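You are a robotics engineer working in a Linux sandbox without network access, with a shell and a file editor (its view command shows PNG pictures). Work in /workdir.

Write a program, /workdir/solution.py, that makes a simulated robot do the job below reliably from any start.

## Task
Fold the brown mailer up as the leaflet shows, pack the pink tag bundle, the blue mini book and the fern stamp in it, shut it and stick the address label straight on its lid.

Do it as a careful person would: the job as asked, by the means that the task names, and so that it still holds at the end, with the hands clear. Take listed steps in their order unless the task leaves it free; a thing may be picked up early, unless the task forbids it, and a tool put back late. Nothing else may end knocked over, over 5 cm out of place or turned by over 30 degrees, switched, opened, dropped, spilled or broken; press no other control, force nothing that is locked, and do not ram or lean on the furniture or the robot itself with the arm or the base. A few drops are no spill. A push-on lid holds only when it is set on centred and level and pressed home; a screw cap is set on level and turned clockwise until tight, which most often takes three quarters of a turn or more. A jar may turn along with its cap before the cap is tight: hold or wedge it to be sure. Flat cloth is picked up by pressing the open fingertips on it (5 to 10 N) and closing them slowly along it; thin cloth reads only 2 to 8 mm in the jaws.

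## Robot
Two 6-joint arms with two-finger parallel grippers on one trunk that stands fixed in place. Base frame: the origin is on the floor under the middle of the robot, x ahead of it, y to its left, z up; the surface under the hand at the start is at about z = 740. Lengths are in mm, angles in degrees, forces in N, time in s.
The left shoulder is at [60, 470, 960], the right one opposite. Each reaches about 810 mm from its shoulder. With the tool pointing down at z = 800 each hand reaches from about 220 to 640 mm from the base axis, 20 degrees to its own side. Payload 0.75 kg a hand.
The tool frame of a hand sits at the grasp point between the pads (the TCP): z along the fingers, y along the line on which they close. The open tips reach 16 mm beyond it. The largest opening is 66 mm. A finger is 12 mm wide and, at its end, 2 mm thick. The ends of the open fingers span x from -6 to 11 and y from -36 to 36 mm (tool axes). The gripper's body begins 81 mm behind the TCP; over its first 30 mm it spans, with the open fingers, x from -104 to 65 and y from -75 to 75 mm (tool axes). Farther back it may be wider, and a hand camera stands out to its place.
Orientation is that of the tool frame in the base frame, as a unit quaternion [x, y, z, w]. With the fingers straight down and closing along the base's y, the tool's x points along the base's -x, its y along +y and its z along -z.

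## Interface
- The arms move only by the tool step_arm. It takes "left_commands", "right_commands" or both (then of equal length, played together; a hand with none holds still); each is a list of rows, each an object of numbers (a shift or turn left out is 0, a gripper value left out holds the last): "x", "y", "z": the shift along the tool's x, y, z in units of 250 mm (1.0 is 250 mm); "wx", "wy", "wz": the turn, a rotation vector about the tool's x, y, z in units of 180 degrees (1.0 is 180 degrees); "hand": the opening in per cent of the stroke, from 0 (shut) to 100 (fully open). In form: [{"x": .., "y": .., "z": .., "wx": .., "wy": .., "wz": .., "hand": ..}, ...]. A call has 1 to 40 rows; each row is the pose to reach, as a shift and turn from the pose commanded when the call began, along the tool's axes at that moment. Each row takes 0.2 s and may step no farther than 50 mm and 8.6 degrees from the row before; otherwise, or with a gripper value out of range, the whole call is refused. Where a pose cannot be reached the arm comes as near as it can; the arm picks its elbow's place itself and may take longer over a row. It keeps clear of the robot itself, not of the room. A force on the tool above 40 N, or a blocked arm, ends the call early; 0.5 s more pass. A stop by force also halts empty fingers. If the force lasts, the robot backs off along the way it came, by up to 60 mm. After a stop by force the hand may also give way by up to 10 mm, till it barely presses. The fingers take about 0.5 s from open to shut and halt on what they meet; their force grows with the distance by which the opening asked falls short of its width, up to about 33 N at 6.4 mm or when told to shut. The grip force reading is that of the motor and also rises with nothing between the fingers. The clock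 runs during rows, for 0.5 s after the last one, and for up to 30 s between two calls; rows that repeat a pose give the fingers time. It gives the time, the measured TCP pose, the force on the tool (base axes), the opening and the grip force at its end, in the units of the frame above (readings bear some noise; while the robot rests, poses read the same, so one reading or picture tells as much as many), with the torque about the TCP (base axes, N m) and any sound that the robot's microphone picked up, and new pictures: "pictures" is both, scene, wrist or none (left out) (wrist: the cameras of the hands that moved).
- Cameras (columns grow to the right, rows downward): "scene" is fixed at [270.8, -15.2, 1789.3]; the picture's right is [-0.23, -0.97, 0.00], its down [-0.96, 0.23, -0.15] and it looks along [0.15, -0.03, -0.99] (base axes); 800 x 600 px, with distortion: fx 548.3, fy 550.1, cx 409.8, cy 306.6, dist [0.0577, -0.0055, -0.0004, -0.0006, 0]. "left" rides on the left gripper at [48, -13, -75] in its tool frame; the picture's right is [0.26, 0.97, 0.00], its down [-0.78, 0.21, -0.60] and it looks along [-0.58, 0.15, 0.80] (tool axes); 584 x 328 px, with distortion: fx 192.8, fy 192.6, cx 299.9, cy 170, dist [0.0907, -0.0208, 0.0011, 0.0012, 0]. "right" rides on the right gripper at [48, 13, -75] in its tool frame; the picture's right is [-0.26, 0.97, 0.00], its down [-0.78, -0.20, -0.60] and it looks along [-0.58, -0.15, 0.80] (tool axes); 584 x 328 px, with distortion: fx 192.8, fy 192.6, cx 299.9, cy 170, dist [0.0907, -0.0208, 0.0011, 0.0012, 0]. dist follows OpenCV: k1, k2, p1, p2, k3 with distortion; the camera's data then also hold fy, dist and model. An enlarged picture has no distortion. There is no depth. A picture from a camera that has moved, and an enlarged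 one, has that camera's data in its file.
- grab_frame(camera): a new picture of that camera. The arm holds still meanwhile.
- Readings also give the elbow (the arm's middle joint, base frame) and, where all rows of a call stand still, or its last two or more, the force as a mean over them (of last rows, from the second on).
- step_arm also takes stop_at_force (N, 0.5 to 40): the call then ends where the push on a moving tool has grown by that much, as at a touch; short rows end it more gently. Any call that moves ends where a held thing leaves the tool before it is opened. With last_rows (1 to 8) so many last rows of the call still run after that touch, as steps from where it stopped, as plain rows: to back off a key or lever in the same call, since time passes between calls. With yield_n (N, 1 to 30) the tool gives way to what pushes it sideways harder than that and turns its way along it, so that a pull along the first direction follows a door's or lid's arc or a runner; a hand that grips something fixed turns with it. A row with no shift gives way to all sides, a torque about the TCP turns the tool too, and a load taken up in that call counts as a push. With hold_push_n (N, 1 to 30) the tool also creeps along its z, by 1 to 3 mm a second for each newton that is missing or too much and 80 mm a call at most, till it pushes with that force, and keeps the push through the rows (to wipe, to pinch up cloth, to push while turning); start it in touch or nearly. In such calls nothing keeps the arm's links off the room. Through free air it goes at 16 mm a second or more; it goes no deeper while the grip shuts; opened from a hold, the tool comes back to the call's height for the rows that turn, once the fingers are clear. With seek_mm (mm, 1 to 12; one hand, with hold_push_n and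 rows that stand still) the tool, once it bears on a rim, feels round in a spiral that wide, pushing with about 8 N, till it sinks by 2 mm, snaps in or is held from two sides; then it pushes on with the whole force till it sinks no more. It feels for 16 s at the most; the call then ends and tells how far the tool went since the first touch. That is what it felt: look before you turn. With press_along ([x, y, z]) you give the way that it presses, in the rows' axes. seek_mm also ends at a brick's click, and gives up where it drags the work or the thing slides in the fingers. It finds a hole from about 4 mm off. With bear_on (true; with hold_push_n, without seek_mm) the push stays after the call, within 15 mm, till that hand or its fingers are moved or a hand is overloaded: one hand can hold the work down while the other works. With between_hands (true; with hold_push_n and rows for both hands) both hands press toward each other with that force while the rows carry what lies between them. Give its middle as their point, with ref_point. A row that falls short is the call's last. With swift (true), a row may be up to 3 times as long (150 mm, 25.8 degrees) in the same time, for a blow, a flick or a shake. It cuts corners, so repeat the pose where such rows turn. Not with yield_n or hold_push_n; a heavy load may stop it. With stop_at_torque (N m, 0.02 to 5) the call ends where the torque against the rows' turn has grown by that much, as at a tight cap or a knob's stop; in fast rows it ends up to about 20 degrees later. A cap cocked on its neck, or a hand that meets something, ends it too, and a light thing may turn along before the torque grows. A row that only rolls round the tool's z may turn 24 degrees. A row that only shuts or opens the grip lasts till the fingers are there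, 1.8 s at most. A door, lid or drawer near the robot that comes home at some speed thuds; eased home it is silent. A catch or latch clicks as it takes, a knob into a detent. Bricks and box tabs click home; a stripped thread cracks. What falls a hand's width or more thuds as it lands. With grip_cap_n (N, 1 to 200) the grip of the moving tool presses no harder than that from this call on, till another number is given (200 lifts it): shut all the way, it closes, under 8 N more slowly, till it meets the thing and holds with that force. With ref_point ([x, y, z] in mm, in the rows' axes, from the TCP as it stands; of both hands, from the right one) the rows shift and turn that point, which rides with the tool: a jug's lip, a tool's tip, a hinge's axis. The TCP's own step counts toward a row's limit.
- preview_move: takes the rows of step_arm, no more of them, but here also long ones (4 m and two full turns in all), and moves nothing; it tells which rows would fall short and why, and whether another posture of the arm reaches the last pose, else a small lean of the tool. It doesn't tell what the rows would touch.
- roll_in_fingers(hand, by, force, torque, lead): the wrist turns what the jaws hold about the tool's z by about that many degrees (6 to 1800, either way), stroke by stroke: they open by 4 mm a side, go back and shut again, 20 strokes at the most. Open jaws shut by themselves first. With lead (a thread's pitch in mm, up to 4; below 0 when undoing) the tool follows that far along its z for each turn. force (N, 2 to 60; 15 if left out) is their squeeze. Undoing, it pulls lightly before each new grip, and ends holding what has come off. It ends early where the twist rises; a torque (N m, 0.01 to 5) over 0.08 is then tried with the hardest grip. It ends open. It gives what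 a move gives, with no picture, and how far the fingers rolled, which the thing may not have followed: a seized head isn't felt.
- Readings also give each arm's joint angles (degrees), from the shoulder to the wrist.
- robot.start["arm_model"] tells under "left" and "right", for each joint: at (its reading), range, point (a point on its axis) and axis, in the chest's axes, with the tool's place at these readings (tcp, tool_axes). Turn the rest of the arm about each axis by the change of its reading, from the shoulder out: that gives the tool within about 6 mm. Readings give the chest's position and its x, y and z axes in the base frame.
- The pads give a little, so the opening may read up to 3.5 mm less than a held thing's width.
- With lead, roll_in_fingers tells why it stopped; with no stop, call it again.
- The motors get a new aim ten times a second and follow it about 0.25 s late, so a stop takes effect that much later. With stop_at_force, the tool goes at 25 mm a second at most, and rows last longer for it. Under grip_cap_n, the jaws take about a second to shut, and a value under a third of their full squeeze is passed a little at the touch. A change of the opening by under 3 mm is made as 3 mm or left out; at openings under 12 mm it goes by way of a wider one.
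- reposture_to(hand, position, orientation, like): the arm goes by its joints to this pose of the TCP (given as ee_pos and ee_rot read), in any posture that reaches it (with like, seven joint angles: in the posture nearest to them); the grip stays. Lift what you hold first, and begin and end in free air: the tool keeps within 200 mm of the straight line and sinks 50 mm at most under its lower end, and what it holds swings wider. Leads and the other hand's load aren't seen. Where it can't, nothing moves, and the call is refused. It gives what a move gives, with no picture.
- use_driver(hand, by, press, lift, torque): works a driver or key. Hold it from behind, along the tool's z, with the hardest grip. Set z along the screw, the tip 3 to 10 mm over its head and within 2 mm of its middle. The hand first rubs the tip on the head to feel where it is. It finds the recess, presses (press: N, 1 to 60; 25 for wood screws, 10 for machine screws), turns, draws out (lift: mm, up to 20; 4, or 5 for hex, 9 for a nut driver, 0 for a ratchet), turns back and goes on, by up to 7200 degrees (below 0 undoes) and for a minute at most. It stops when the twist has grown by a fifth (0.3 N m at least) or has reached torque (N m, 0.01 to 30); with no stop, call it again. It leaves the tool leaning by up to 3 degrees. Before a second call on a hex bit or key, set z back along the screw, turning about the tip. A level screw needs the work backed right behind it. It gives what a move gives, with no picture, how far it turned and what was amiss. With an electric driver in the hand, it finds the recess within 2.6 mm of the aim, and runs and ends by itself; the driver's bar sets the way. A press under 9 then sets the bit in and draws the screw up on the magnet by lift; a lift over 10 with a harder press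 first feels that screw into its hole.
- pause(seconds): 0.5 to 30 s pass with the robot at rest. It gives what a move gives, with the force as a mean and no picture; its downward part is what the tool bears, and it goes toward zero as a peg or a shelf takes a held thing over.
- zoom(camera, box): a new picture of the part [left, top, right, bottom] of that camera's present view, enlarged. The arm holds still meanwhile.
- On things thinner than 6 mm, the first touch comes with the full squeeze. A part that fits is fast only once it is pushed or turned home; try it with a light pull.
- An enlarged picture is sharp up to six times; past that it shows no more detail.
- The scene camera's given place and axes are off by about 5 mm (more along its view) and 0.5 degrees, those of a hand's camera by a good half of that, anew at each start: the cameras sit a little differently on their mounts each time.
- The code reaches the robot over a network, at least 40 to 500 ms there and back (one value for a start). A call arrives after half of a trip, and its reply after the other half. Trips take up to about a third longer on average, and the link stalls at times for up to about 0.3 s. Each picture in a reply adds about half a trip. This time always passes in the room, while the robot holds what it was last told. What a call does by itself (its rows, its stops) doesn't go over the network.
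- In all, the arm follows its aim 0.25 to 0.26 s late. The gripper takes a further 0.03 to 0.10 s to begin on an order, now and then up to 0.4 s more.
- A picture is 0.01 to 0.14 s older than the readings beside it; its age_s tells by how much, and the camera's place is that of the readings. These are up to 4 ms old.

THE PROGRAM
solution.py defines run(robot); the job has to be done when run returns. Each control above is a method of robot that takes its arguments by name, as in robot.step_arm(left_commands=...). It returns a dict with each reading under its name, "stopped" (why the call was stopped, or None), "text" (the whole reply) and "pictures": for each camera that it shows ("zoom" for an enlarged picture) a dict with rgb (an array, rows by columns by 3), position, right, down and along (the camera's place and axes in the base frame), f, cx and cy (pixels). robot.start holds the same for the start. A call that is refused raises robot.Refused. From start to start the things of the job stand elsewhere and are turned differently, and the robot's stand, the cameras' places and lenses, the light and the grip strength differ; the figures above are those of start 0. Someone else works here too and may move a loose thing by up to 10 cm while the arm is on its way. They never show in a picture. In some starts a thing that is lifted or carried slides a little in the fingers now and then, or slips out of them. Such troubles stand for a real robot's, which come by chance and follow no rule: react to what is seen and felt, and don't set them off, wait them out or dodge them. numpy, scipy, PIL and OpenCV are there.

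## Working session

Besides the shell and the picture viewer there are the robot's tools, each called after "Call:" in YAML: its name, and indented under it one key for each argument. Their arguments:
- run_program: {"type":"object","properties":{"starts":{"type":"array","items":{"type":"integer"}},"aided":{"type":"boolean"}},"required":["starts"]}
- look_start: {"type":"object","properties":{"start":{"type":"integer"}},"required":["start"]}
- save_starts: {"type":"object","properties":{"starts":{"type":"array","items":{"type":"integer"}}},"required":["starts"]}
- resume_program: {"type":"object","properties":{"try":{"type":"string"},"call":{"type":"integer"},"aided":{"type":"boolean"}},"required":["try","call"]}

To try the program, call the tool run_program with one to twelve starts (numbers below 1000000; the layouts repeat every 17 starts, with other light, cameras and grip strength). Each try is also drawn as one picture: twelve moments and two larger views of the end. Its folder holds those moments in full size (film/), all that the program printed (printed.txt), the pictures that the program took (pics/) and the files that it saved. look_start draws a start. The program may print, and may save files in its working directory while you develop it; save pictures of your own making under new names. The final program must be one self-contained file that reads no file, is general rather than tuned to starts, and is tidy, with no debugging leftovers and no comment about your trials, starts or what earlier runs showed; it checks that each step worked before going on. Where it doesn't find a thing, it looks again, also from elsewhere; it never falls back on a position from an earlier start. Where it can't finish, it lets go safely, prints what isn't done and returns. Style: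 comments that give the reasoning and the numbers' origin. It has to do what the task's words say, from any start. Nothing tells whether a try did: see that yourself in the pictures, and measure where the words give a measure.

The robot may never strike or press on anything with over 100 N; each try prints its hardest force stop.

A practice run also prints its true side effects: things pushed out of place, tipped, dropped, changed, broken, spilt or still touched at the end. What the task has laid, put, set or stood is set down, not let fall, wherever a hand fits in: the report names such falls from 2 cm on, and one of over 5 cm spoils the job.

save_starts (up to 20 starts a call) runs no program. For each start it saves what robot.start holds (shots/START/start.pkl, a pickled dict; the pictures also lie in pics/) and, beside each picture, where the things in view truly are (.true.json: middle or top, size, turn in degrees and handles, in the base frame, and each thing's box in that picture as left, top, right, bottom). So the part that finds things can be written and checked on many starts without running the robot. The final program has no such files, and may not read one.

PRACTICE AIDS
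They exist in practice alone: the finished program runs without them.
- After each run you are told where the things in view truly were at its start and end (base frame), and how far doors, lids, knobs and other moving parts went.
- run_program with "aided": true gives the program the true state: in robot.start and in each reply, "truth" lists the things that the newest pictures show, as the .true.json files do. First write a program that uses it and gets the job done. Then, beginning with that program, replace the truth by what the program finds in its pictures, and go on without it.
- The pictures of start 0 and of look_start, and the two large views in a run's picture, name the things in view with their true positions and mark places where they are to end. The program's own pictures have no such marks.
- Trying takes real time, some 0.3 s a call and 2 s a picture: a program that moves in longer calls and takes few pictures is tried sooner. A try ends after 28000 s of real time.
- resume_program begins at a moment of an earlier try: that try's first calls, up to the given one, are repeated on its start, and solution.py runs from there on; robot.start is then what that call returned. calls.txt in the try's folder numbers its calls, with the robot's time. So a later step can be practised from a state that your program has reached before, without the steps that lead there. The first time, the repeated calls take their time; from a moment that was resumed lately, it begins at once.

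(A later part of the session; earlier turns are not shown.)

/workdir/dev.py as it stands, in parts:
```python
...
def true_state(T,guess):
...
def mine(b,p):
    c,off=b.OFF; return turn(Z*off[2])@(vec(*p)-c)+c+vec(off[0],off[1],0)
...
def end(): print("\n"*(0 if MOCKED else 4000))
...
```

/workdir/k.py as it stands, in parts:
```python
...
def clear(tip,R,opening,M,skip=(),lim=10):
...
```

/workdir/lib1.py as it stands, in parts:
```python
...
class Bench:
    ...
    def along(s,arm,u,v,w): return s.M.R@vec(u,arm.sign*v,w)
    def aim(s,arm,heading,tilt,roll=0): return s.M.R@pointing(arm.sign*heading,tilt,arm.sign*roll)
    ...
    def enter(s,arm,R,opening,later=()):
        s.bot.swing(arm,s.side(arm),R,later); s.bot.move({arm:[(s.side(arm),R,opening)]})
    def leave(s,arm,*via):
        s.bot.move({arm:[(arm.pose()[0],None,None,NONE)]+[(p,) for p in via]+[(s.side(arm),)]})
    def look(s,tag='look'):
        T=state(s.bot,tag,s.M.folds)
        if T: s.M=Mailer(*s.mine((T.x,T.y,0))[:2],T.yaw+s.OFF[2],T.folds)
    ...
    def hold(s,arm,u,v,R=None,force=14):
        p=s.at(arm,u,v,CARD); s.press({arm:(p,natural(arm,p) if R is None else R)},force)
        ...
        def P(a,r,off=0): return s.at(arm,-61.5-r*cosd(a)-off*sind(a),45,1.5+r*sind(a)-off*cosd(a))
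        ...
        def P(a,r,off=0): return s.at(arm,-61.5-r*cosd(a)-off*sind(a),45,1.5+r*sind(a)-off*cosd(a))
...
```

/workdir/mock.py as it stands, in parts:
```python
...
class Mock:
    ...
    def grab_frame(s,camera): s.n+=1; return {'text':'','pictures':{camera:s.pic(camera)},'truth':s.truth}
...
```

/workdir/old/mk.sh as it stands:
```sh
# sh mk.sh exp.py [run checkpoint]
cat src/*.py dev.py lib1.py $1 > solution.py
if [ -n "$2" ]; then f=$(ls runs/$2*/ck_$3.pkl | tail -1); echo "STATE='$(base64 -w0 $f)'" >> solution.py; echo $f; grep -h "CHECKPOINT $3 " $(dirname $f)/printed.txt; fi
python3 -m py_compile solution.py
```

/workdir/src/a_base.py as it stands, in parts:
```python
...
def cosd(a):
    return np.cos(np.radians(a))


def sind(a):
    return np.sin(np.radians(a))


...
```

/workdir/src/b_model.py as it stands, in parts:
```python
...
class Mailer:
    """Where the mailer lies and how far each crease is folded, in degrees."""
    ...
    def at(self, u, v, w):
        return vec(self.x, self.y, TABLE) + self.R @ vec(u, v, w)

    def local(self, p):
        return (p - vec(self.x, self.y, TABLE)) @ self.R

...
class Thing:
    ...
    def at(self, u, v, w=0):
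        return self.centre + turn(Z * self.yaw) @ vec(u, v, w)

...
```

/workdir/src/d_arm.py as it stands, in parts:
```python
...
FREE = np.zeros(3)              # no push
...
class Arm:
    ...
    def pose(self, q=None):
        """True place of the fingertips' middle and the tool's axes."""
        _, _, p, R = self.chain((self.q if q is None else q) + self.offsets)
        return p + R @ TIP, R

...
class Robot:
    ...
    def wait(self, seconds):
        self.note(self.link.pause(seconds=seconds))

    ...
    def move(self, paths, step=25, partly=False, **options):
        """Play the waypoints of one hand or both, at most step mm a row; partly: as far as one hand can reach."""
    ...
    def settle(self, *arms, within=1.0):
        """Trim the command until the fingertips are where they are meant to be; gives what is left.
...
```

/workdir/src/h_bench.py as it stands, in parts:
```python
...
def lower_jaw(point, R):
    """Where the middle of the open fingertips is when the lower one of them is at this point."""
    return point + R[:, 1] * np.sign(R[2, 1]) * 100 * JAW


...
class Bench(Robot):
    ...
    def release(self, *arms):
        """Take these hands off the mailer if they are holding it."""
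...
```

```bash
cd /workdir && cat dev.py mk.sh p.sh x1.py x2.py v.py g.py; nproc; free -g; ls runs | tail -20; ls runs/055_start2/ | head -80
```

```text
# ---- dev helpers
import pickle,base64,os,io,traceback,time,sys
np.set_printoptions(precision=1, suppress=True, linewidth=220)
PEEK=True; STATE=None; TRUTH=True; STOP_AT=None; MOCKED=False; CAP=6
class Spy:
    def __init__(s,r): s.r=r; s.start=r.start; s.Refused=r.Refused; s.n=0; s.truth={}; s.t=0; s.pics=[]; s.count=0; s.all=[]
    def __getattr__(s,name):
        f=getattr(s.r,name)
        def g(**k):
            r=f(**k); s.n+=1; s.t=r.get('t',s.t)
            if name in('zoom','grab_frame'): s.truth.update({t['name']:t for t in r.get('truth') or []}); s.pics.append(s.n)
            for p in r.get('pictures',{}).values(): p['idx']=s.count; s.count+=1
            for l in r['text'].split('\n'):
                if name in('step_arm','reposture_to') and not l.startswith(('t:','left_','right_','chest','left joints','right joints','taken','stops so far','stopped in')) and l and not MOCKED: print('  NOTE',s.n,l[:200])
            return r
        return g
def part_name(t):
    w=t['name'].split()[2:]; s={'left':' L','right':' R'}.get(w[0],''); w=' '.join(w[1:] if s else w)
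    return {'front wall':'front','back wall':'back','tuck flap':'flap','lid wing':'wing','outer wall':'outer','wall top':'top','inner wall':'inner'}.get(w,w)+s
def centre_of(n):
    o=np.array(PANELS[n][3],float); return (o.min(0)+o.max(0))/2
def true_state(T,guess):
    m=T.get('brown mailer')
    if m is None: return None,set()
    parts={part_name(t):t for t in T.values() if 'now' in t and t['name'].startswith('brown')}
    M=Mailer(m['centre'][0],m['centre'][1],wrap(m['yaw']+90),{**guess,**{n:t['now'] for n,t in parts.items()}})
    free=set()
    for n in parts:
        p=PANELS[n][0]
        while p!='bottom': free.add(p); p=PANELS[p][0]
    free=sorted(free-set(parts))
    if free:
        from scipy.optimize import least_squares
        f=lambda x:np.concatenate([M.copy(dict(zip(free,x))).point(n,*centre_of(n))-vec(*t['centre']) for n,t in parts.items()]+[0.02*(x-[M.folds[n] for n in free])])
        M.folds.update(zip(free,least_squares(f,[M.folds[n] for n in free]).x))
    M.tilt=m.get('tilt',0)
    return M,set(parts)|set(free)
def mine(b,p):
    c,off=b.OFF; return turn(Z*off[2])@(vec(*p)-c)+c+vec(off[0],off[1],0)
def short(M,known=NAMES,skip=True):
    return ' '.join('%s=%.0f%s'%(n.replace('front','F').replace('back','B').replace('ear','e').replace('inner','i').replace('outer','o').replace('top','t').replace('wing','w').replace(' ',''),M.folds[n],'?'*(n not in known)) for n in NAMES if abs(M.folds[n])>1.5)+' @%.0f,%.0f,%.1f'%(M.x,M.y,M.yaw)
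def caller():
    f=sys._getframe(1); out=[]
    while f:
        n=f.f_code.co_name
        if n not in('track','look','<lambda>','until','run','real_run','wrapped','<module>','<listcomp>','<genexpr>') and n in globals() or n in('moved','hold','clamp','steady','slide'): out.append(n)
        f=f.f_back
    return '<'.join(out[:3])
def record(b,kind,shots,**more):
    if MOCKED: return
    d=dict(kind=kind,shots=[(s.idx,s.arm and s.arm.side,s.arm and s.q) for s in shots],scene_error=b.scene_error,
           arms={a.side:dict(offsets=a.offsets,mount=a.mount,q=a.q,duty=b.duty[a],width=a.width) for a in b.arms},truth=dict(b.link.truth),OFF=getattr(b,'OFF',None),**more)
    with open('look_%04d.pkl'%b.link.n,'wb') as f: pickle.dump(d,f)
real_shot=Shot.__init__; TAKEN=[]
def shot_init(s,picture,arm=None):
    real_shot(s,picture,arm); s.idx=picture.get('idx'); TAKEN.append((s.idx,arm and arm.side,arm and arm.q))
Shot.__init__=shot_init
def plain(M): return M and (M.x,M.y,M.yaw,dict(M.folds))
real_shots=Bench.shots
def spy_shots(b,points):
    b.link.truth.clear(); b.taken=real_shots(b,points); return b.taken
Bench.shots=spy_shots
real_track=globals().get('track')
def track(b,mailer,loose):
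    if MOCKED: b.shots(mailer.outline()); return mailer
    t0=time.process_time(); seen=None
    if real_track:
        try: seen=real_track(b,mailer,loose)
        except Failed as e:
            print('  track failed',e)
            if not TRUTH: record(b,'track',b.taken,prior=plain(mailer),loose=loose,true=None,known=set(),where=caller()); raise
    else: b.shots(mailer.outline())
    shots=b.taken; pics=list(b.link.pics); dt=time.process_time()-t0
    T,known=true_state(b.link.truth,(seen or mailer).folds)
    if TRUTH and (T is None or set(loose[:4])-known):
        for c in('scene','left','right'): b.link.grab_frame(camera=c)
        T,known=true_state(b.link.truth,(seen or mailer).folds)
    b.link.pics=pics; tilt=0
    if T and hasattr(b,'OFF'): tilt=T.tilt; T=Mailer(*mine(b,(T.x,T.y,0))[:2],T.yaw+b.OFF[1][2],T.folds)
    record(b,'track',shots,prior=plain(mailer),loose=loose,true=plain(T),known=known,where=caller(),seen=plain(seen))
    line='%d %ds %s: %s'%(b.link.n,b.link.t,caller(),short(T,known) if T else short(seen or mailer))+(' tilt %d'%tilt if tilt else '')
    if T and seen:
        bad={n:round(seen.folds[n]-T.folds[n]) for n in known if abs(seen.folds[n]-T.folds[n])>(4 if n[:3] not in('top','inn') else 15)}
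        line+=' | err %.1f %.1f %.1f %s'%(seen.x-T.x,seen.y-T.y,seen.yaw-T.yaw,bad or '')
    print(line)
    return (T or seen or mailer) if TRUTH else seen
def true_thing(b,name,size):
    t=b.link.truth.get(name)
    if t: return Thing(mine(b,t['centre']),t['yaw']+b.OFF[1][2]+90*(t['size'][1]>t['size'][0]),size)
def wrap_finder(fname,tname,size):
    real=globals().get(fname)
    def wrapped(b,*a):
        name=tname(*a); b.link.truth.clear(); n0=len(TAKEN); seen=None; arm=a[0] if a and isinstance(a[0],Arm) else None
        if real and not MOCKED:
            try: seen=real(b,*a)
            except Failed as e:
                print('  %s failed'%fname,e)
                if not TRUTH: raise
        elif arm: close_up(b,arm,a[-1].corners(25))
        else:
            for h in b.arms: b.watch(h)
            shoot(b)
        T=hasattr(b,'OFF') and true_thing(b,name,size(*a))
        if not T and TRUTH:
            for c in('scene','left','right'): b.link.grab_frame(camera=c)
            T=true_thing(b,name,size(*a))
        if not MOCKED:
            with open('look_%04d.pkl'%b.link.n,'wb') as f: pickle.dump(dict(kind=fname,name=name,shots=TAKEN[n0:],scene_error=b.scene_error,arm=arm and arm.side,arms={h.side:dict(offsets=h.offsets,mount=h.mount,q=h.q) for h in b.arms},truth=dict(b.link.truth),OFF=getattr(b,'OFF',None),mailer=plain(b.mailer)),f)
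            print(b.link.n,fname,name,T and (T.centre.round(),round(T.yaw)),seen and (('err',seen.centre-T.centre,round(wrap(seen.yaw-T.yaw,180),1)) if T else (seen.centre.round(),round(seen.yaw))))
        if not TRUTH: return seen
        T=T or seen or (a[-1] if arm else None)
        if not T: raise Failed('no truth for '+name)
        if name=='address label':
            T.yaw=wrap(T.yaw,180); b.things['label']=T; b.things['feeder']=Thing(T.at(38,0,-37),T.yaw,FEEDER_SIZE)
        else: b.things[name]=T
        return T
    globals()[fname]=wrapped
wrap_finder('find_item',lambda n:n,lambda n:ITEMS[n]); wrap_finder('check_item',lambda a,n,t:n,lambda a,n,t:ITEMS[n])
wrap_finder('find_label',lambda:'address label',lambda:LABEL_SIZE); wrap_finder('check_label',lambda a,t:'address label',lambda a,t:LABEL_SIZE)
if 'label_in_hand' not in globals():
    def label_in_hand(b,arm,R):
        b.link.truth.clear(); tip=arm.pose()[0]; pts=np.array([tip+vec(u,v,w) for u in(-20,90) for v in(-45,45) for w in(-70,10)])
        shots=[close_up(b,a,pts) for a in(None,*b.arms)]; record(b,'label',shots,mailer=plain(b.mailer)); MOCKED or print('label in hand',b.link.truth.get('address label'),tip)
        return np.zeros(3),0
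real_measure=measure_robot
def measure_robot(b):
    if MOCKED:
        b.link.grab_frame(camera='scene'); b.mailer=true_state(b.link.truth,{})[0]; park(b,*b.arms)
    else: real_measure(b)
    T=true_state(b.link.truth,{})[0]
    if T: b.OFF=vec(T.x,T.y,0),vec(b.mailer.x-T.x,b.mailer.y-T.y,b.mailer.yaw-T.yaw)
    MOCKED or print('survey',short(b.mailer),T and b.OFF[1],b.left.offsets,b.right.offsets)
class Pk(pickle.Pickler):
    def persistent_id(s,o): return o.__name__ if isinstance(o,type) and o.__module__==Arm.__module__ else None
class Unpk(pickle.Unpickler):
    def persistent_load(s,n): return globals()[n]
def save(b):
    if MOCKED: return
    d={k:v for k,v in b.__dict__.items() if k not in('link','reply','taken','cameras')}
    cams={a:{**s.__dict__,'tint':None,'given':{**s.given.__dict__,'rgb':s.given.rgb.shape}} for a,s in b.cameras.items()}
    with open('ck_%04d.pkl'%b.link.n,'wb') as f: Pk(f).dump((d,cams,b.link.n))
real_until=Bench.until
def until(b,done,step,*a,**k):
    def logged():
        if b.mailer: save(b)
        if STOP_AT and STOP_AT(b): end(); raise SystemExit
        try: step()
        except Failed:
            print('  FAILED at',b.link.n,'>'.join('%s:%d'%(f.name,f.lineno) for f in traceback.extract_tb(sys.exc_info()[2])[1:] if f.name!='<lambda>'))
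            if MOCKED: raise SystemExit
            raise
    if a and CAP: a=(min(a[0],CAP),)
    return real_until(b,done,logged,*a,**k)
Bench.until=until
def peek(b,tag):
    if MOCKED: return
    b.link.truth.clear(); pics=list(b.link.pics)
    for c in('scene','left','right'): b.link.grab_frame(camera=c)
    T,known=true_state(b.link.truth,{})
    if T: print('  %d peek %s'%(b.link.n,tag),short(Mailer(*mine(b,(T.x,T.y,0))[:2],T.yaw+b.OFF[1][2],T.folds),known),'tilt',T.tilt)
real_wait=Robot.wait
def wait(b,seconds):
    real_wait(b,seconds)
    if PEEK and seconds>10 and sys._getframe(1).f_code.co_name!='fold_front_ear': peek(b,'dwell')
Robot.wait=wait
real_move=Robot.move
def move(b,paths,*a,**k):
    try: return real_move(b,paths,*a,**k)
    finally:
        if not MOCKED and b.mailer:
            f=sys._getframe(1)
            if PEEK and f.f_code.co_name=='hook' and len(next(iter(paths.values())))>15: peek(b,'hook %s'%[round(x) for x in next(iter(paths)).miss()])
            with open('trace.txt','a') as o: o.write('%d %s:%d '%(b.link.n,f.f_code.co_name,f.f_lineno)+' | '.join('%s tip %s miss %s F %s w %.1f'%(h.side[0],b.mailer.local(h.pose()[0]).round(),h.miss()@b.mailer.R,(h.force@b.mailer.R).round(),h.width) for h in paths)+'\n')
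Robot.move=move
real_grip=Bench.grip
def grip(b,arm,force):
    real_grip(b,arm,force)
    if MOCKED: arm.width=next((s[1] for n,s in ITEMS.items() if n not in b.packed),0) if force==8 else 2.2
    else: print('  %d grip %.1f miss %s'%(b.link.n,arm.width,arm.miss()))
Bench.grip=grip
real_init=Bench.__init__
def init(b,link):
    if STATE is None: return real_init(b,link)
    d,cams,n=Unpk(io.BytesIO(base64.b64decode(STATE))).load(); b.__dict__.update(d); b.link=link; link.n=n; b.reply=link.start; b.cameras={}
    for a,s in cams.items():
        v=object.__new__(View); v.__dict__.update(s['given']); v.rgb=np.zeros(v.rgb,np.uint8); c=b.cameras[a]=object.__new__(Shot); c.__dict__.update(s); c.given=v
Bench.__init__=init
def end(): print("\n"*(0 if MOCKED else 4000))
real_run=run
def run(robot):
    try: real_run(Spy(robot))
    except SystemExit: return
    except Exception: print('CRASH',traceback.format_exc()[-900:])
    end()
# sh mk.sh [extra.py|-] [run call]
cat src/*.py dev.py > solution.py
if [ -n "$1" ] && [ "$1" != - ]; then cat $1 >> solution.py; fi
if [ -n "$2" ]; then f=$(ls runs/$2*/ck_$(printf %04d $3).pkl | tail -1); echo "STATE='$(base64 -w0 $f)'" >> solution.py; echo $f; fi
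python3 -m py_compile solution.py
d=$(ls -d runs/${1}* | tail -1); echo $d; grep -v '^$' $d/printed.txt | cut -c1-${2:-260}
real_swing=Robot.swing
def swing(s,arm,tip,R,later=()):
    rating,q=arm.posture_for([(tip,R),*later])
    if rating<3:
        print('rating',round(rating,1),arm.side,caller(),short(s.mailer) if s.mailer else '')
        if rating<0:
          for q in arm.postures(tip,R):
            print('  from',q.round())
            for k in range(len(later)):
                r=arm.room(q,later[:k+1]); qq=q
                for p in later[:k+1]:
                    for part in (.25,.5,.75,1):
                        a,Ra=arm.pose(qq); qq2=arm.solve(a+(p[0]-a)*part,turn(turn_of(p[1]@Ra.T)*part)@Ra,qq)
                        if qq2 is None: break
                        qq=qq2
                print('    ',k,round(r),qq.round())
    return real_swing(s,arm,tip,R,later)
Robot.swing=swing
real_best=Bench.best_place
def best(s,*a,**k):
    m=real_best(s,*a,**k); print('place',a[:3],m.x,m.y); return m
Bench.best_place=best
real_plan=Robot.plan
def plan(s,*a):
    try: return real_plan(s,*a)
    except Failed as e: print(e); raise
Robot.plan=plan
real_curl=curl_strip
def curl_strip(b,arm):
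    real_curl(b,arm); b.mailer.folds['front']=84 if arm.sign>0 else 91; b.mailer.folds['back']=82 if arm.sign>0 else 92

def ang(b,arm):
    b.link.truth.clear(); b.link.grab_frame(camera='left')
    T,known=true_state(b.link.truth,{})
    p=mine(b,(T.x,T.y,0)); b.mailer=Mailer(p[0],p[1],T.yaw+b.OFF[1][2])
    tip,R=arm.pose(); low=b.mailer.local(tip-R[:,1]*np.sign(R[2,1])*33)
    return 'F%.1f x%.0f %s'%(T.folds['front'],p[0],low)
def raise_front(b):
    arm,other,v=b.left,b.right,32
    R=b.aim(arm,0,77,-90)
    b.enter(arm,[(lower_jaw(b.at(arm,-139,v,0),R),R)],100)
    for rep in range(4):
      for name,push,drag,rows,head in (('050',4.5,1,'old',0),('own',4.5,0,'jump',0),('052',4.5,1,'slow',0),('own7',7,0,'jump',0),('drag7',7,1,'jump',0),('corner7',7,0,'jump',-15),('ownslow7',7,0,'slow',0)):
        if b.duty[other]=='away': b.hold(other,(38,-v),(-90,55,-90),force=7)
        else:
            p,Q=b.spot(other,(38,-v),(-90,55,-90))
            b.move({other:[(other.pose()[0],None,None,FREE),(other.pose()[0]+10*Z,),(p+8*Z,Q)]}); b.move({other:[(p-Z,),(None,None,None,-7*Z)]},step=4)
        R,d=b.aim(arm,head,77,-90),b.along(arm,1,0,0); held=other.pose(other.aim)[0]
        foot=b.at(arm,-139-(head!=0)*1.5,v,0)
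        b.move({arm:[(lower_jaw(foot+25*Z,R),R),(lower_jaw(foot+8*Z,R),)]}); b.settle(arm)
        b.move({arm:[(lower_jaw(foot-Z*(rows=='slow'),R),None,None,-(4 if rows=='slow' else 5)*Z),()]},step=3)
        P=lambda f:(None,None,None,f)
        if drag: b.move({other:[P(-3*d-7*Z),(held-6*d,),P(-(2+push)*d-9*Z),(),P(-4.5*d-14*Z),()],arm:[(),(),P(push*d-5*Z)]},step=1.5)
        else: b.move({other:[P(-14*Z),P(-(push-4)*d-16*Z)],arm:[(),P(push*d-4*Z),(),()]})
        s0=ang(b,arm); adv=0 if drag else 5
        at=lambda h,f=0:(lower_jaw(foot+adv*d+h*Z,R),None,None,push*d-f*Z)
        s1=''
        if rows=='slow':
            adv=0; b.move({arm:[at(0,f) for f in np.linspace(6,0,13)]}); s1=ang(b,arm)
            b.move({arm:[at(h) for h in(1,1.7,2.4,3,4.2,5.5,8,12)]})
        elif rows=='old': b.move({arm:[P(push*d+f*Z) for f in(-3,-2,-2,-2,-1,-1,0,1)]+[at(4),at(8),at(12)]})
        else: b.move({arm:[at(12,2),at(12)]})
        print('%-8s'%name,s0,'|',s1,'|',ang(b,arm))
        b.move({arm:[(arm.pose()[0],None,None,FREE),(lower_jaw(foot-10*d+15*Z,R),)],other:[P(-14*Z)]},step=12); ang(b,arm)
    end(); raise SystemExit
import glob,pickle,json,sys,time,os
exec(''.join(open(f).read() for f in sorted(glob.glob('src/*.py'))))
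from util import grid,loadpic
np.set_printoptions(precision=1,suppress=True,linewidth=200)
class Run:
    def __init__(s,name):
        s.dir=glob.glob('runs/'+name)[0]; s.k=int(s.dir.split('start')[1]); s.looks=sorted(glob.glob(s.dir+'/look_*.pkl'))
        s.files=sorted(glob.glob(s.dir+'/pics/*.png'),key=lambda f:(int(f.split('/')[-1].split('_')[0]),f))
        st=pickle.load(open(f'shots/{s.k%17}/start.pkl','rb'))
        if os.path.exists(f'shots/{s.k}/start.pkl'): st=pickle.load(open(f'shots/{s.k}/start.pkl','rb'))
        s.start=st; s.arms={h:Arm(h,st) for h in('left','right')}; d=pickle.load(open(s.looks[-1],'rb')); s.se=d['scene_error']; s.OFF=d['OFF']
        for h,a in s.arms.items(): a.offsets,a.mount=d['arms'][h]['offsets'],d['arms'][h]['mount']
    def shot(s,name,side=None,q=None):
        p=loadpic((s.files[name][:-4]) if isinstance(name,int) else s.dir+'/pics/'+name)
        if side is None and isinstance(name,str) and name.split('_')[1] in s.arms: side=name.split('_')[1]
        if not side: return Shot(p)
        a=s.arms[side]
        if q is None:
            p0=s.start['pictures'][side]; tcp,R=a.tool; off=R.T@(p0['position']-tcp); Q=R.T@np.column_stack([p0['right'],p0['down'],p0['along']])
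            R=Rot.from_matrix(np.column_stack([p['right'],p['down'],p['along']])@Q.T).as_matrix(); o=a.offsets; a.offsets=o*0
            q=max(a.postures(p['position']-R@off+R@TIP,R),key=lambda q:q[4]); a.offsets=o
        a.q=q; return Shot(p,a)
def draw(view,M,scale=1,extra=()):
    im=cv2.resize(view.rgb[:,:,::-1],None,fx=scale,fy=scale,interpolation=cv2.INTER_CUBIC).copy()
    for Mk,c in ([(M,(0,255,255))] if isinstance(M,Mailer) else M):
        fr=Mk.frames(); P=rim_points(fr,view.eye,np.arange(len(RIM_PANEL)))[0]; first,s=Mk.hits(view.eye,P)
        for p in view.pixel(P[(s>0.985)&((P-view.eye)@view.R[:,2]>10)]): cv2.circle(im,tuple(int(x) for x in (p+.5)*scale),1,c,-1)
    for P in extra: cv2.circle(im,tuple(int(x) for x in (view.pixel(P)+.5)*scale),3,(0,0,255),1)
    return im
# usage: g.py run pattern cols scale [start [end [step]]]
import sys,glob
from util import *
run=sorted(glob.glob('runs/'+(sys.argv[1] if sys.argv[1]!='last' else '')+'*'))[-1]
fs=sorted(glob.glob(f'{run}/pics/{sys.argv[2]}.png'))
a=[int(x) for x in sys.argv[5:]]+[None]*3
fs=fs[a[0]:a[1]:a[2]]
print(run,len(fs))
grid(fs,int(sys.argv[3]),'view/g.png',float(sys.argv[4]))
2
               total        used        free      shared  buff/cache   available
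Mem:               3           0           3           0           0           3
Swap:              0           0           0
051_start0
051_start11
051_start13
051_start2
051_start4
051_start6
051_start7
051_start9
052_start0
052_start11
052_start2
052_start4
052_start7
052_start9
053_start0
054_start0
055_start0
055_start11
055_start2
055_start9
calls.txt
ck_0076.pkl
ck_0095.pkl
ck_0114.pkl
ck_0133.pkl
ck_0159.pkl
ck_0184.pkl
ck_0213.pkl
ck_0228.pkl
ck_0247.pkl
ck_0275.pkl
ck_0314.pkl
ck_0341.pkl
ck_0368.pkl
ck_0395.pkl
ck_0408.pkl
ck_0430.pkl
ck_0447.pkl
ck_0469.pkl
ck_0484.pkl
ck_0509.pkl
ck_0534.pkl
ck_0639.pkl
ck_0722.pkl
ck_0769.pkl
film
film.png
look_0073.pkl
look_0074.pkl
look_0075.pkl
look_0076.pkl
look_0095.pkl
look_0114.pkl
look_0133.pkl
look_0138.pkl
look_0159.pkl
look_0164.pkl
look_0184.pkl
look_0192.pkl
look_0213.pkl
look_0228.pkl
look_0247.pkl
look_0252.pkl
look_0275.pkl
look_0283.pkl
look_0314.pkl
look_0321.pkl
look_0341.pkl
look_0349.pkl
look_0368.pkl
look_0376.pkl
look_0395.pkl
look_0408.pkl
look_0416.pkl
look_0430.pkl
look_0447.pkl
look_0451.pkl
look_0469.pkl
look_0484.pkl
look_0490.pkl
look_0509.pkl
look_0517.pkl
look_0534.pkl
look_0546.pkl
look_0559.pkl
look_0572.pkl
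look_0583.pkl
look_0591.pkl
look_0599.pkl
look_0609.pkl
look_0619.pkl
look_0625.pkl
look_0639.pkl
look_0652.pkl
look_0664.pkl
look_0672.pkl
look_0680.pkl
look_0690.pkl
look_0700.pkl
look_0708.pkl
```

```bash
cd /workdir && sh p.sh 053 150 | tail -32; sh p.sh 054 150 | tail -32; grep -n hook runs/055_start0/trace.txt | head -14 | cut -c1-220; grep -n hook runs/055_start2/trace.txt | cut -c1-220 | tail -26
```

```text
   pushed pic27 front 0.0 x 417 finger [-134.6   30.6   -0.8] F [-7.2  0.1  2.4]
   up pic28 front 0.4 x 417 finger [-104.2   43.9   14.9] F [ 1.5 -2.3 -3.4]
   +4s pic29 front 0.4 x 417 finger [-104.2   43.9   14.9] F [ 1.6 -1.1 -3.6]
   off pic30 front 0.4 x 417 finger [-147.    32.4   14.6] F [ 4.1 -8.8 -2.7]
slow 2N
   pushed pic31 front 0.4 x 417 finger [-137.1   30.7   -1.5] F [-3.9  5.   3.4]
   h1.0 f4 pic32 front 0.4 x 417 finger [-134.    33.5   -1.6] F [-5.8  4.8  3.1]
   h1.0 f2 pic33 front 0.4 x 417 finger [-133.5   32.9   -0.7] F [-5.8  5.8  1.9]
   h1.0 f0 pic34 front 0.5 x 417 finger [-133.7   33.2   -1.6] F [-5.   2.7  0.2]
   h2.5 f0 pic35 front 2.8 x 417 finger [-134.    32.8    1.5] F [-4.  -1.1 -5.3]
   h5.0 f0 pic36 front 4.9 x 417 finger [-133.7   32.4    4.6] F [-1.  -6.2 -5.1]
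   h11.0 f0 pic37 front 8.4 x 418 finger [-134.6   32.4    9. ] F [-1.4 -5.7 -6.2]
   off pic38 front 0.1 x 418 finger [-149.2   31.3   14.6] F [ 3.8 -8.1 -4. ]
jump 2N
   pushed pic39 front 0.1 x 418 finger [-135.1   33.    -1.1] F [-3.9  1.5  4.2]
   up pic40 front 6.3 x 418 finger [-134.3   33.4    6.6] F [-3.8  0.5 -5.1]
   +4s pic41 front 0.3 x 418 finger [-121.7   34.7   13. ] F [ 0.2 -1.7 -2.9]
   off pic42 front 0.3 x 418 finger [-144.5   31.3   15.4] F [ 3.7 -5.9 -3.8]
slow 8N
   pushed pic43 front 0.2 x 419 finger [-133.9   36.2   -1.3] F [-15.    0.7   8.4]
   h1.0 f4 pic44 front 0.2 x 420 finger [-133.8   36.3   -1.2] F [-15.1   4.6   5.5]
   h1.0 f2 pic45 front 0.2 x 432 finger [-134.3   37.2   -1. ] F [-11.7   2.8   2.3]
   h1.0 f0 pic46 front 0.3 x 432 finger [-134.1   37.    -0.5] F [-14.3   6.4   1.8]
   h2.5 f0 pic47 front 3.4 x 435 finger [-136.3   37.3    1.3] F [-5.3 -5.3 -5.6]
   h5.0 f0 pic48 front 4.5 x 435 finger [-133.9   35.7    4.9] F [-5.7 -6.  -5.7]
   h11.0 f0 pic49 front 9.5 x 435 finger [-133.3   35.8   11.1] F [-6.3 -5.3 -5.1]
   off pic50 front 0.0 x 435 finger [-167.9   25.3   15.4] F [ 5.2 -8.  -3.5]
jump 8N
   pushed pic51 front -0.0 x 435 finger [-133.7   36.7   -0.7] F [-14.8   3.8  11. ]
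   up pic52 front 5.5 x 446 finger [-134.7   36.2    6.4] F [-9.5  0.3 -5.7]
   +4s pic53 front 6.0 x 446 finger [-134.2   37.1    6.4] F [-8.8 -1.1 -5.9]
   off pic54 front 0.5 x 446 finger [-160.8   24.7   14.1] F [ 4.9 -6.4 -3.9]
runs/054_start0
112 find_item pink tag bundle (array([480., 287., 748.]), -85) None
113 find_item blue mini book (array([571., 329., 748.]), -153) None
114 find_item fern stamp (array([397., 275., 748.]), 42) None
115 find_label address label (array([ 498., -373.,  815.]), 19) None
050      F0.0 x415 [-134.5   16.    -1.7] |  | F0.0 x415 [-119.5   20.4   15.9]
own      F0.0 x424 [-143.8   21.    -1.7] |  | F0.2 x426 [-122.2   28.6   14.6]
052      F0.2 x421 [-134.2   30.    -0.8] | F0.2 x421 [-133.7   31.2   -1.1] | F8.3 x421 [-133.2   31.6    9.2]
own7     F0.2 x428 [-133.6   34.6   -1.1] |  | F8.3 x429 [-133.8   34.9    9. ]
drag7    F0.2 x426 [-134.6   28.1   -1.4] |  | F9.5 x428 [-132.6   28.4   10.2]
corner7  F-0.0 x438 [-136.1   37.1   -1.3] |  | F7.3 x438 [-135.2   37.5    8.2]
  NOTE 200 right hand out of reach, approached as far as the arm can: row 6 (row 6: joint 2 at its end (1 is at the shoulder); short by 8.0 mm and 1.0
ownslow7 F0.1 x444 [-133.8   32.2   -1.4] | F1.8 x444 [-133.6   34.4    1.1] | F10.7 x444 [-133.2   34.7   12.1]
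  FAILED at 207 raise_front:1877>move:1834>move:493>plan:486
the right hand cannot reach [481.  67. 751.]; letting go and looking again
218 275s fold_box:  @444,34,1.9
  FAILED at 219 raise_front:1877>move:1834>move:493>plan:486
the right hand cannot reach [481.  67. 751.]; letting go and looking again
230 285s fold_box:  @444,34,1.9
  FAILED at 231 raise_front:1877>move:1834>move:493>plan:486
the right hand cannot reach [481.  67. 751.]; letting go and looking again
242 295s fold_box:  @444,34,1.9
  FAILED at 243 raise_front:1877>move:1834>move:493>plan:486
the right hand cannot reach [481.  67. 751.]; letting go and looking again
254 306s fold_box:  @444,34,1.9
  FAILED at 255 raise_front:1877>move:1834>move:493>plan:486
the right hand cannot reach [481.  67. 751.]; letting go and looking again
266 316s fold_box:  @444,34,1.9
  FAILED at 267 raise_front:1877>move:1834>move:493>plan:486
the right hand cannot reach [481.  67. 751.]; letting go and looking again
278 326s fold_box:  @445,34,1.9
Stopped: the right hand cannot reach [481.  67. 751.]. Not done: folding the mailer, packing the pink tag bundle, packing the blue mini book, packing 
44:143 hook:1058 l tip [-108.   39.   14.] miss [-0.9 -0.4 -1.5] F [ 1. -1.  2.] w 65.7
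47:146 hook:1060 l tip [-107.   38.    6.] miss [-0.5 -1.1 -1.2] F [-1.  4.  8.] w 65.7
48:147 hook:1064 r tip [18. 42.  3.] miss [-13.1   3.4   0.6] F [5. 3. 9.] w 0.0 | l tip [-104.   38.    7.] miss [ 2.7 -1.3 -0.7] F [-11.  -2.   8.] w 66.1
49:151 hook:1070 l tip [-59.  53.  58.] miss [23.1 13.8 -3.7] F [-1. -1. -4.] w 65.7 | r tip [19. 40.  2.] miss [-11.8   1.5   0.5] F [-0. -1. 11.] w 0.0
50:152 hook:1073 l tip [-118.   39.  108.] miss [-0.8 -0.1  0.1] F [-1. -1. -4.] w 65.7 | r tip [18. 38.  3.] miss [-1.5 -1.9  0. ] F [6. 6. 5.] w 0.0
60:171 hook:1058 l tip [-107.   40.   15.] miss [-0.5  0.7 -0.5] F [ 1. -1.  2.] w 65.7
61:172 hook:1060 l tip [-108.   43.    6.] miss [-1.6  3.4 -1.4] F [ 0.  2. 10.] w 65.7
62:173 hook:1064 r tip [17. 42.  2.] miss [-14.5   3.1  -0.1] F [ 5.  3. 10.] w 0.0 | l tip [-108.   41.    6.] miss [-1.2  1.7 -1.2] F [-12.   1.  11.] w 66.1
63:177 hook:1070 l tip [-61.  55.  58.] miss [21.8 15.2 -3. ] F [-1. -0. -4.] w 65.7 | r tip [19. 40.  2.] miss [-12.8   0.7   0.1] F [ 3. -0. 13.] w 0.0
64:178 hook:1073 l tip [-118.   38.  108.] miss [-1.2 -0.9  1. ] F [ 1. -1. -4.] w 65.7 | r tip [18. 38.  3.] miss [-1.2 -2.   0.5] F [7. 7. 5.] w 0.0
72:195 hook:1058 l tip [-107.   40.   15.] miss [-0.1 -0.9 -0.2] F [ 1. -1.  2.] w 65.7
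73:196 hook:1060 l tip [-110.   43.    6.] miss [-2.8  1.5 -1.4] F [-0. -1. 12.] w 65.7
74:197 hook:1064 r tip [19. 44.  3.] miss [-12.8   4.2   1.1] F [8. 5. 9.] w 0.0 | l tip [-109.   42.    6.] miss [-2.1  1.  -1.1] F [-11.  -2.  12.] w 66.1
75:201 hook:1070 l tip [-61.  56.  59.] miss [21.3 15.  -2.2] F [ 1. -1. -3.] w 65.7 | r tip [20. 42.  3.] miss [-11.8   1.6   0.9] F [-1. -4. 13.] w 0.0
41:140 hook:1058 l tip [-108.   29.   14.] miss [-1.   1.2 -0.9] F [ 0. -2.  2.] w 65.5
45:144 hook:1060 l tip [-111.   30.    7.] miss [-4.   1.7 -0.7] F [-1.  5. 12.] w 65.2
46:145 hook:1064 r tip [20. 31.  1.] miss [-11.8   2.6  -1. ] F [ 5.  2. 10.] w 0.0 | l tip [-110.   29.    7.] miss [-3.6  0.7 -0. ] F [-14.   5.  13.] w 66.1
47:149 hook:1070 l tip [-60.  42.  57.] miss [22.6 14.3 -3.9] F [-1. -1. -4.] w 65.5 | r tip [21. 28.  1.] miss [-11.4  -0.1  -1.3] F [ 2. -1. 13.] w 0.0
48:150 hook:1073 l tip [-118.   27.  109.] miss [-0.9 -0.7  1.5] F [ 0.  1. -4.] w 65.5 | r tip [20. 27.  1.] miss [-0.6 -1.   0.3] F [6. 6. 5.] w 0.0
55:166 hook:1058 l tip [-108.   28.   15.] miss [-1.2 -0.1 -0.7] F [ 1. -1.  2.] w 65.5
58:169 hook:1060 l tip [-109.   28.    7.] miss [-1.8  0.4 -0.6] F [-3. 10. 10.] w 65.3
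59:170 hook:1064 r tip [21. 30.  1.] miss [-11.    1.9  -0.6] F [ 5.  2. 10.] w 0.0 | l tip [-108.   27.    7.] miss [-1.3 -0.7 -0.2] F [-15.   9.  11.] w 66.1
60:174 hook:1070 l tip [-73.  36.  55.] miss [ 9.   8.  -6.6] F [-3. -1. -4.] w 66.1 | r tip [21. 28.  1.] miss [-10.7  -0.   -0.8] F [ 3.  0. 12.] w 0.0
61:175 hook:1073 l tip [-120.   26.  108.] miss [-3.  -1.8  0.5] F [ 0. -0. -3.] w 65.5 | r tip [21. 27.  2.] miss [-0.7 -1.   0.8] F [6. 6. 4.] w 0.0
104:254 hook:1058 l tip [199. 119.  19.] miss [-0.5 -0.3 -1.5] F [0. 0. 2.] w 65.5
107:257 hook:1060 l tip [198. 122.  11.] miss [-1.9  2.3 -1.7] F [-3.  2.  9.] w 65.3
108:258 hook:1064 r tip [194.  -6.   4.] miss [-6.2  7.5 -1.2] F [ 3. -1. 14.] w 0.0 | l tip [199. 121.  12.] miss [-0.8  1.3 -0.6] F [-0.  9. 10.] w 66.1
109:262 hook:1070 l tip [199. 113.  44.] miss [-0.5  2.2 -0.6] F [-1.  9. -2.] w 66.1 | r tip [194.  -6.   4.] miss [-6.4  7.7 -1.2] F [ 4. -2. 16.] w 0.0
110:263 hook:1073 l tip [200. 131. 112.] miss [ 0.2  1.6 -0.5] F [-0. -0. -4.] w 65.5 | r tip [194.  -7.   3.] miss [ 0.1 -0.3 -0.3] F [-4. -5. 15.] w 0.0
238:493 hook:1058 l tip [-11. 218.  21.] miss [-0.7  0.5  0.3] F [ 2. -1.  2.] w 66.1
239:494 hook:1060 l tip [-12. 220.  12.] miss [-2.3  2.1 -0.1] F [-3.  5. 19.] w 65.9
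240:495 hook:1064 r tip [-14. -40.   1.] miss [-1.8  3.9 -1.5] F [ 0. -6. 15.] w 0.0 | l tip [-12. 220.  12.] miss [-2.5  1.9 -0.5] F [-4. 12. 19.] w 66.1
241:499 hook:1070 l tip [-12. 177.  79.] miss [-2.   0.3  0.8] F [-3.  5.  0.] w 66.1 | r tip [-14. -40.   1.] miss [-2.4  3.6 -1.1] F [ 0. -1. 16.] w 0.0
242:500 hook:1073 l tip [-10. 229. 112.] miss [ 0.2  0.9 -0.1] F [ 1.  0. -5.] w 66.1 | r tip [-14. -40.   1.] miss [ 0.2 -0.  -0.2] F [-3. -5. 14.] w 0.0
```

```bash
cd /workdir && ls runs/055_start0/ck_* runs/055_start9/ck_* runs/055_start11/ck_* | tr '\n' ' '; sh p.sh 055_start0 150 | head -32; sh p.sh 055_start9 150 | head -32; grep -n hook runs/055_start9/trace.txt | head -10 | cut -c1-200
```

```text
runs/055_start0/ck_0076.pkl runs/055_start0/ck_0095.pkl runs/055_start0/ck_0114.pkl runs/055_start0/ck_0133.pkl runs/055_start0/ck_0161.pkl runs/055_start0/ck_0187.pkl runs/055_start0/ck_0211.pkl runs/055_start0/ck_0238.pkl runs/055_start0/ck_0264.pkl runs/055_start11/ck_0076.pkl runs/055_start11/ck_0095.pkl runs/055_start11/ck_0114.pkl runs/055_start11/ck_0139.pkl runs/055_start11/ck_0165.pkl runs/055_start11/ck_0190.pkl runs/055_start11/ck_0217.pkl runs/055_start11/ck_0235.pkl runs/055_start11/ck_0251.pkl runs/055_start11/ck_0283.pkl runs/055_start11/ck_0322.pkl runs/055_start11/ck_0349.pkl runs/055_start11/ck_0373.pkl runs/055_start11/ck_0398.pkl runs/055_start11/ck_0414.pkl runs/055_start11/ck_0439.pkl runs/055_start11/ck_0454.pkl runs/055_start11/ck_0471.pkl runs/055_start11/ck_0494.pkl runs/055_start11/ck_0508.pkl runs/055_start11/ck_0522.pkl runs/055_start11/ck_0551.pkl runs/055_start11/ck_0574.pkl runs/055_start11/ck_0653.pkl runs/055_start11/ck_0659.pkl runs/055_start11/ck_0665.pkl runs/055_start9/ck_0076.pkl runs/055_start9/ck_0095.pkl runs/055_start9/ck_0112.pkl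 runs/055_start9/ck_0138.pkl runs/055_start9/ck_0164.pkl runs/055_start9/ck_0192.pkl runs/055_start9/ck_0216.pkl runs/055_start9/ck_0245.pkl runs/055_start0
survey  @316,-25,-23.1 [ 3.2  0.8 -0.1] [ 0.1  0.1  0.1  0.7 -1.6 -1.7] [-1.3 -0.2  0.1  3.7 -0.   2.2]
73 find_item pink tag bundle (array([480., 287., 748.]), -85) None
74 find_item blue mini book (array([571., 329., 748.]), -153) None
75 find_item fern stamp (array([397., 275., 748.]), 42) None
76 find_label address label (array([ 498., -373.,  815.]), 19) None
95 119s slide<fold_box:  @397,-15,-7.1
114 150s slide<fold_box:  @411,-19,-1.1
133 180s slide<fold_box:  @410,-29,0.9
141 191s moved<hold<hook:  @411,-28,0.9
  151 peek hook [23, 14, -4]  @419,-28,-1.1 tilt 0
161 228s hook<raise_front<fold_box:  @419,-29,-1.1
169 239s moved<hold<hook:  @419,-29,-1.1
  177 peek hook [22, 15, -3]  @425,-29,-2.1 tilt 0
187 275s hook<raise_front<fold_box:  @424,-31,-2.1
193 284s moved<hold<hook:  @424,-30,-2.1
  201 peek hook [22, 14, -2]  @430,-30,-4.1 tilt 0
211 320s hook<raise_front<fold_box:  @430,-31,-4.1
217 330s moved<hold<hook:  @430,-31,-4.1
  228 peek hook [19, 13, -1]  @435,-30,-6.1 tilt 0
238 368s hook<raise_front<fold_box:  @434,-30,-6.1
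243 377s moved<hold<hook:  @435,-30,-6.1
  254 peek hook [20, 13, -2]  @438,-30,-7.1 tilt 0
264 415s hook<raise_front<fold_box:  @437,-31,-7.1
272 426s moved<hold<hook:  @437,-31,-7.1
  283 peek hook [21, 14, -4]  @441,-31,-8.1 tilt 0
293 464s hook<raise_front<fold_box:  @441,-31,-8.1
Stopped: no progress. Not done: folding the mailer, packing the pink tag bundle, packing the blue mini book, packing the fern stamp, shutting the mail
runs/055_start9
survey  @357,-118,-23.8 [-8.7  0.3  0.2] [ 0.7  0.   0.3 -1.6  1.7 -3.3] [ 1.3  0.3 -0.3 -3.1  2.1 -3.7]
73 find_item pink tag bundle (array([442., 309., 748.]), 137) None
74 find_item blue mini book (array([569., 290., 748.]), 81) None
75 find_item fern stamp (array([352., 216., 748.]), 84) None
76 find_label address label (array([ 417., -454.,  815.]), 30) None
95 155s slide<fold_box:  @408,-83,-3.8
112 190s slide<fold_box:  @412,-80,-0.8
120 204s moved<hold<hook:  @412,-79,-0.8
  128 peek hook [25, 14, -3]  @414,-80,-1.8 tilt 0
138 247s hook<raise_front<fold_box:  @413,-80,-1.8
146 262s moved<hold<hook:  @414,-80,-1.8
  154 peek hook [25, 15, -3]  @415,-80,-2.8 tilt 0
164 305s hook<raise_front<fold_box:  @414,-81,-2.8
172 320s moved<hold<hook:  @415,-80,-2.8
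  182 peek hook [25, 15, -1]  @415,-81,-3.8 tilt 0
192 365s hook<raise_front<fold_box:  @415,-82,-2.8
198 378s moved<hold<hook:  @415,-82,-3.8
  206 peek hook [24, 16, -4]  @416,-83,-3.8 tilt 0
216 421s hook<raise_front<fold_box:  @416,-83,-3.8
224 436s moved<hold<hook:  @416,-83,-3.8
  235 peek hook [24, 17, -4]  @415,-85,-4.8 tilt 0
245 482s hook<raise_front<fold_box:  @414,-86,-4.8
252 496s moved<hold<hook:  @414,-86,-4.8
  263 peek hook [25, 16, -5]  @417,-86,-5.8 tilt 0
273 543s hook<raise_front<fold_box:  @417,-86,-5.8
Stopped: no progress. Not done: folding the mailer, packing the pink tag bundle, packing the blue mini book, packing the fern stamp, shutting the mail
30:122 hook:1058 l tip [-108.   70.   16.] miss [-0.9 -0.3  0.3] F [ 1. -1.  1.] w 66.0
31:123 hook:1060 l tip [-110.   70.    8.] miss [-2.8  0.4  0.1] F [-2.  3. 10.] w 66.0
32:124 hook:1064 r tip [23. 72.  3.] miss [-8.7  3.   0.8] F [ 8.  4. 10.] w 0.0 | l tip [-109.   72.    7.] miss [-1.8  1.5 -0.1] F [-14.   4.  12.] w 66.0
33:128 hook:1070 l tip [-57.  85.  59.] miss [24.9 14.8 -2.6] F [-1.  0. -4.] w 66.0 | r tip [24. 70.  3.] miss [-7.6  0.5  1.2] F [ 2. -0. 13.] w 0.0
34:129 hook:1073 l tip [-119.   69.  108.] miss [-2.1 -0.9  0.9] F [ 0.  0. -4.] w 66.0 | r tip [24. 69.  4.] miss [-0.2 -0.6  0.4] F [5. 7. 4.] w 0.0
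44:148 hook:1058 l tip [-107.   69.   15.] miss [-0.6 -0.6 -0.1] F [-0. -1.  2.] w 66.0
45:149 hook:1060 l tip [-109.   72.    7.] miss [-2.   2.1 -0.3] F [-0.  3. 10.] w 65.8
46:150 hook:1064 r tip [20. 73.  3.] miss [-10.8   3.4   1.4] F [ 4.  0. 10.] w 0.0 | l tip [-108.   72.    8.] miss [-1.4  1.6  0.4] F [-16.   8.  13.] w 66.0
47:154 hook:1070 l tip [-57.  86.  58.] miss [25.  16.3 -3.2] F [-1.  0. -4.] w 66.0 | r tip [22. 71.  3.] miss [-8.8  1.3  1.5] F [ 3. -1. 10.] w 0.0
48:155 hook:1073 l tip [-119.   69.  109.] miss [-1.8 -0.7  1.2] F [ 0. -0. -3.] w 66.0 | r tip [22. 70.  4.] miss [-0.5 -1.3  0.5] F [5. 5. 2.] w 0.0
```

```bash
cd /workdir && cat > x2.py <<'EOF'

def ang(b,arm):
    b.link.truth.clear(); b.link.grab_frame(camera='left')
    T,known=true_state(b.link.truth,{})
    p=mine(b,(T.x,T.y,0)); M=Mailer(p[0],p[1],T.yaw+b.OFF[1][2]); a=T.folds['front']
    tip,R=arm.pose(); low=M.local(tip-R[:,1]*np.sign(R[2,1])*33); z=R[:,2]@M.R; x=R[:,0]@M.R
    r=(-61.5-low[0])*cosd(a)+(low[2]-1.5)*sind(a); n=(low[0]+61.5)*sind(a)+(low[2]-1.5)*cosd(a)
    return 'F%.1f x%.1f r%.1f n%.1f v%.0f t%.0f/%.0f/%.0f'%(a,p[0],r,n,low[1],np.degrees(np.arctan2(-z[2],z[0])),np.degrees(x[2]),np.degrees(x[0]))
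def raise_front(b):
    arm,other=b.left,b.right; P=lambda f:(None,None,None,f)
    for name in ('real','steps','own','ownsteps','real','own','own9','own5','own'):
        v=np.clip(10-b.mailer.y,28,70); push={'own9':9,'own5':5}.get(name,7); shove=4.5
        b.hold(other,(38,-v),(-90,55,-90),force=7); held=other.pose(other.aim)[0]
        R,d=b.aim(arm,0,77,-90),b.along(arm,1,0,0); foot=b.at(arm,-134,v,0)-5*d; width=72.5
        b.enter(arm,[(lower_jaw(foot,R),R)],100)
        b.move({arm:[(lower_jaw(foot+90*Z,R),),(lower_jaw(foot+8*Z,R),)]}); b.settle(arm)
        spokes=[Z*sind(a)-d*cosd(a) for a in (3,6,9,11)]
        if name in('real','steps'):
            b.move({arm:[(lower_jaw(foot,R),None,None,-5*Z),()]},step=3)
            b.move({other:[P(-3*d-7*Z),(held-6*d,),P(-(2+shove)*d-9*Z),(),P(-shove*d-15*Z),(),()],arm:[(),(),P(shove*d-5*Z),(),(),P(push*d-5*Z)]},step=1.5)
            unload=[P(push*d+f*Z) for f in(-3,-2,-2,-2,-1,-1,0,1)]; crease=foot+width*d+.5*Z
        else:
            b.move({arm:[(lower_jaw(foot,R),None,None,-2*Z),()],other:[P(-18*Z)]},step=3)
            b.move({other:[P(-3*d-18*Z)],arm:[(lower_jaw(foot+5*d,R),None,None,push*d-2*Z),(),()]})
            unload=[]; crease=foot+(width+5)*d+.5*Z
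        arc=[(lower_jaw(crease+(width-.8)*s,R),None,None,-push*s) for s in spokes]
        out=[ang(b,arm)]
        if 'steps' in name:
            for rows in [unload[:4],unload[4:]]*(len(unload)>0)+[[a] for a in arc]: b.move({arm:rows}); out.append(ang(b,arm))
        else:
            b.move({arm:unload+arc}); out.append(ang(b,arm))
        b.wait(3); out.append(ang(b,arm))
        print('%-8s'%name,'\n      '.join(out))
        b.move({arm:[(arm.pose()[0],None,None,FREE),(lower_jaw(foot-10*d+15*Z,R),),(lower_jaw(foot-10*d+100*Z,R),)],other:[(other.pose()[0],None,None,-10*Z)]},step=12)
        b.leave(arm); b.release(other); b.look()
    end(); raise SystemExit
EOF
sh mk.sh x2.py 055_start9 112
```

```text
runs/055_start9/ck_0112.pkl
```

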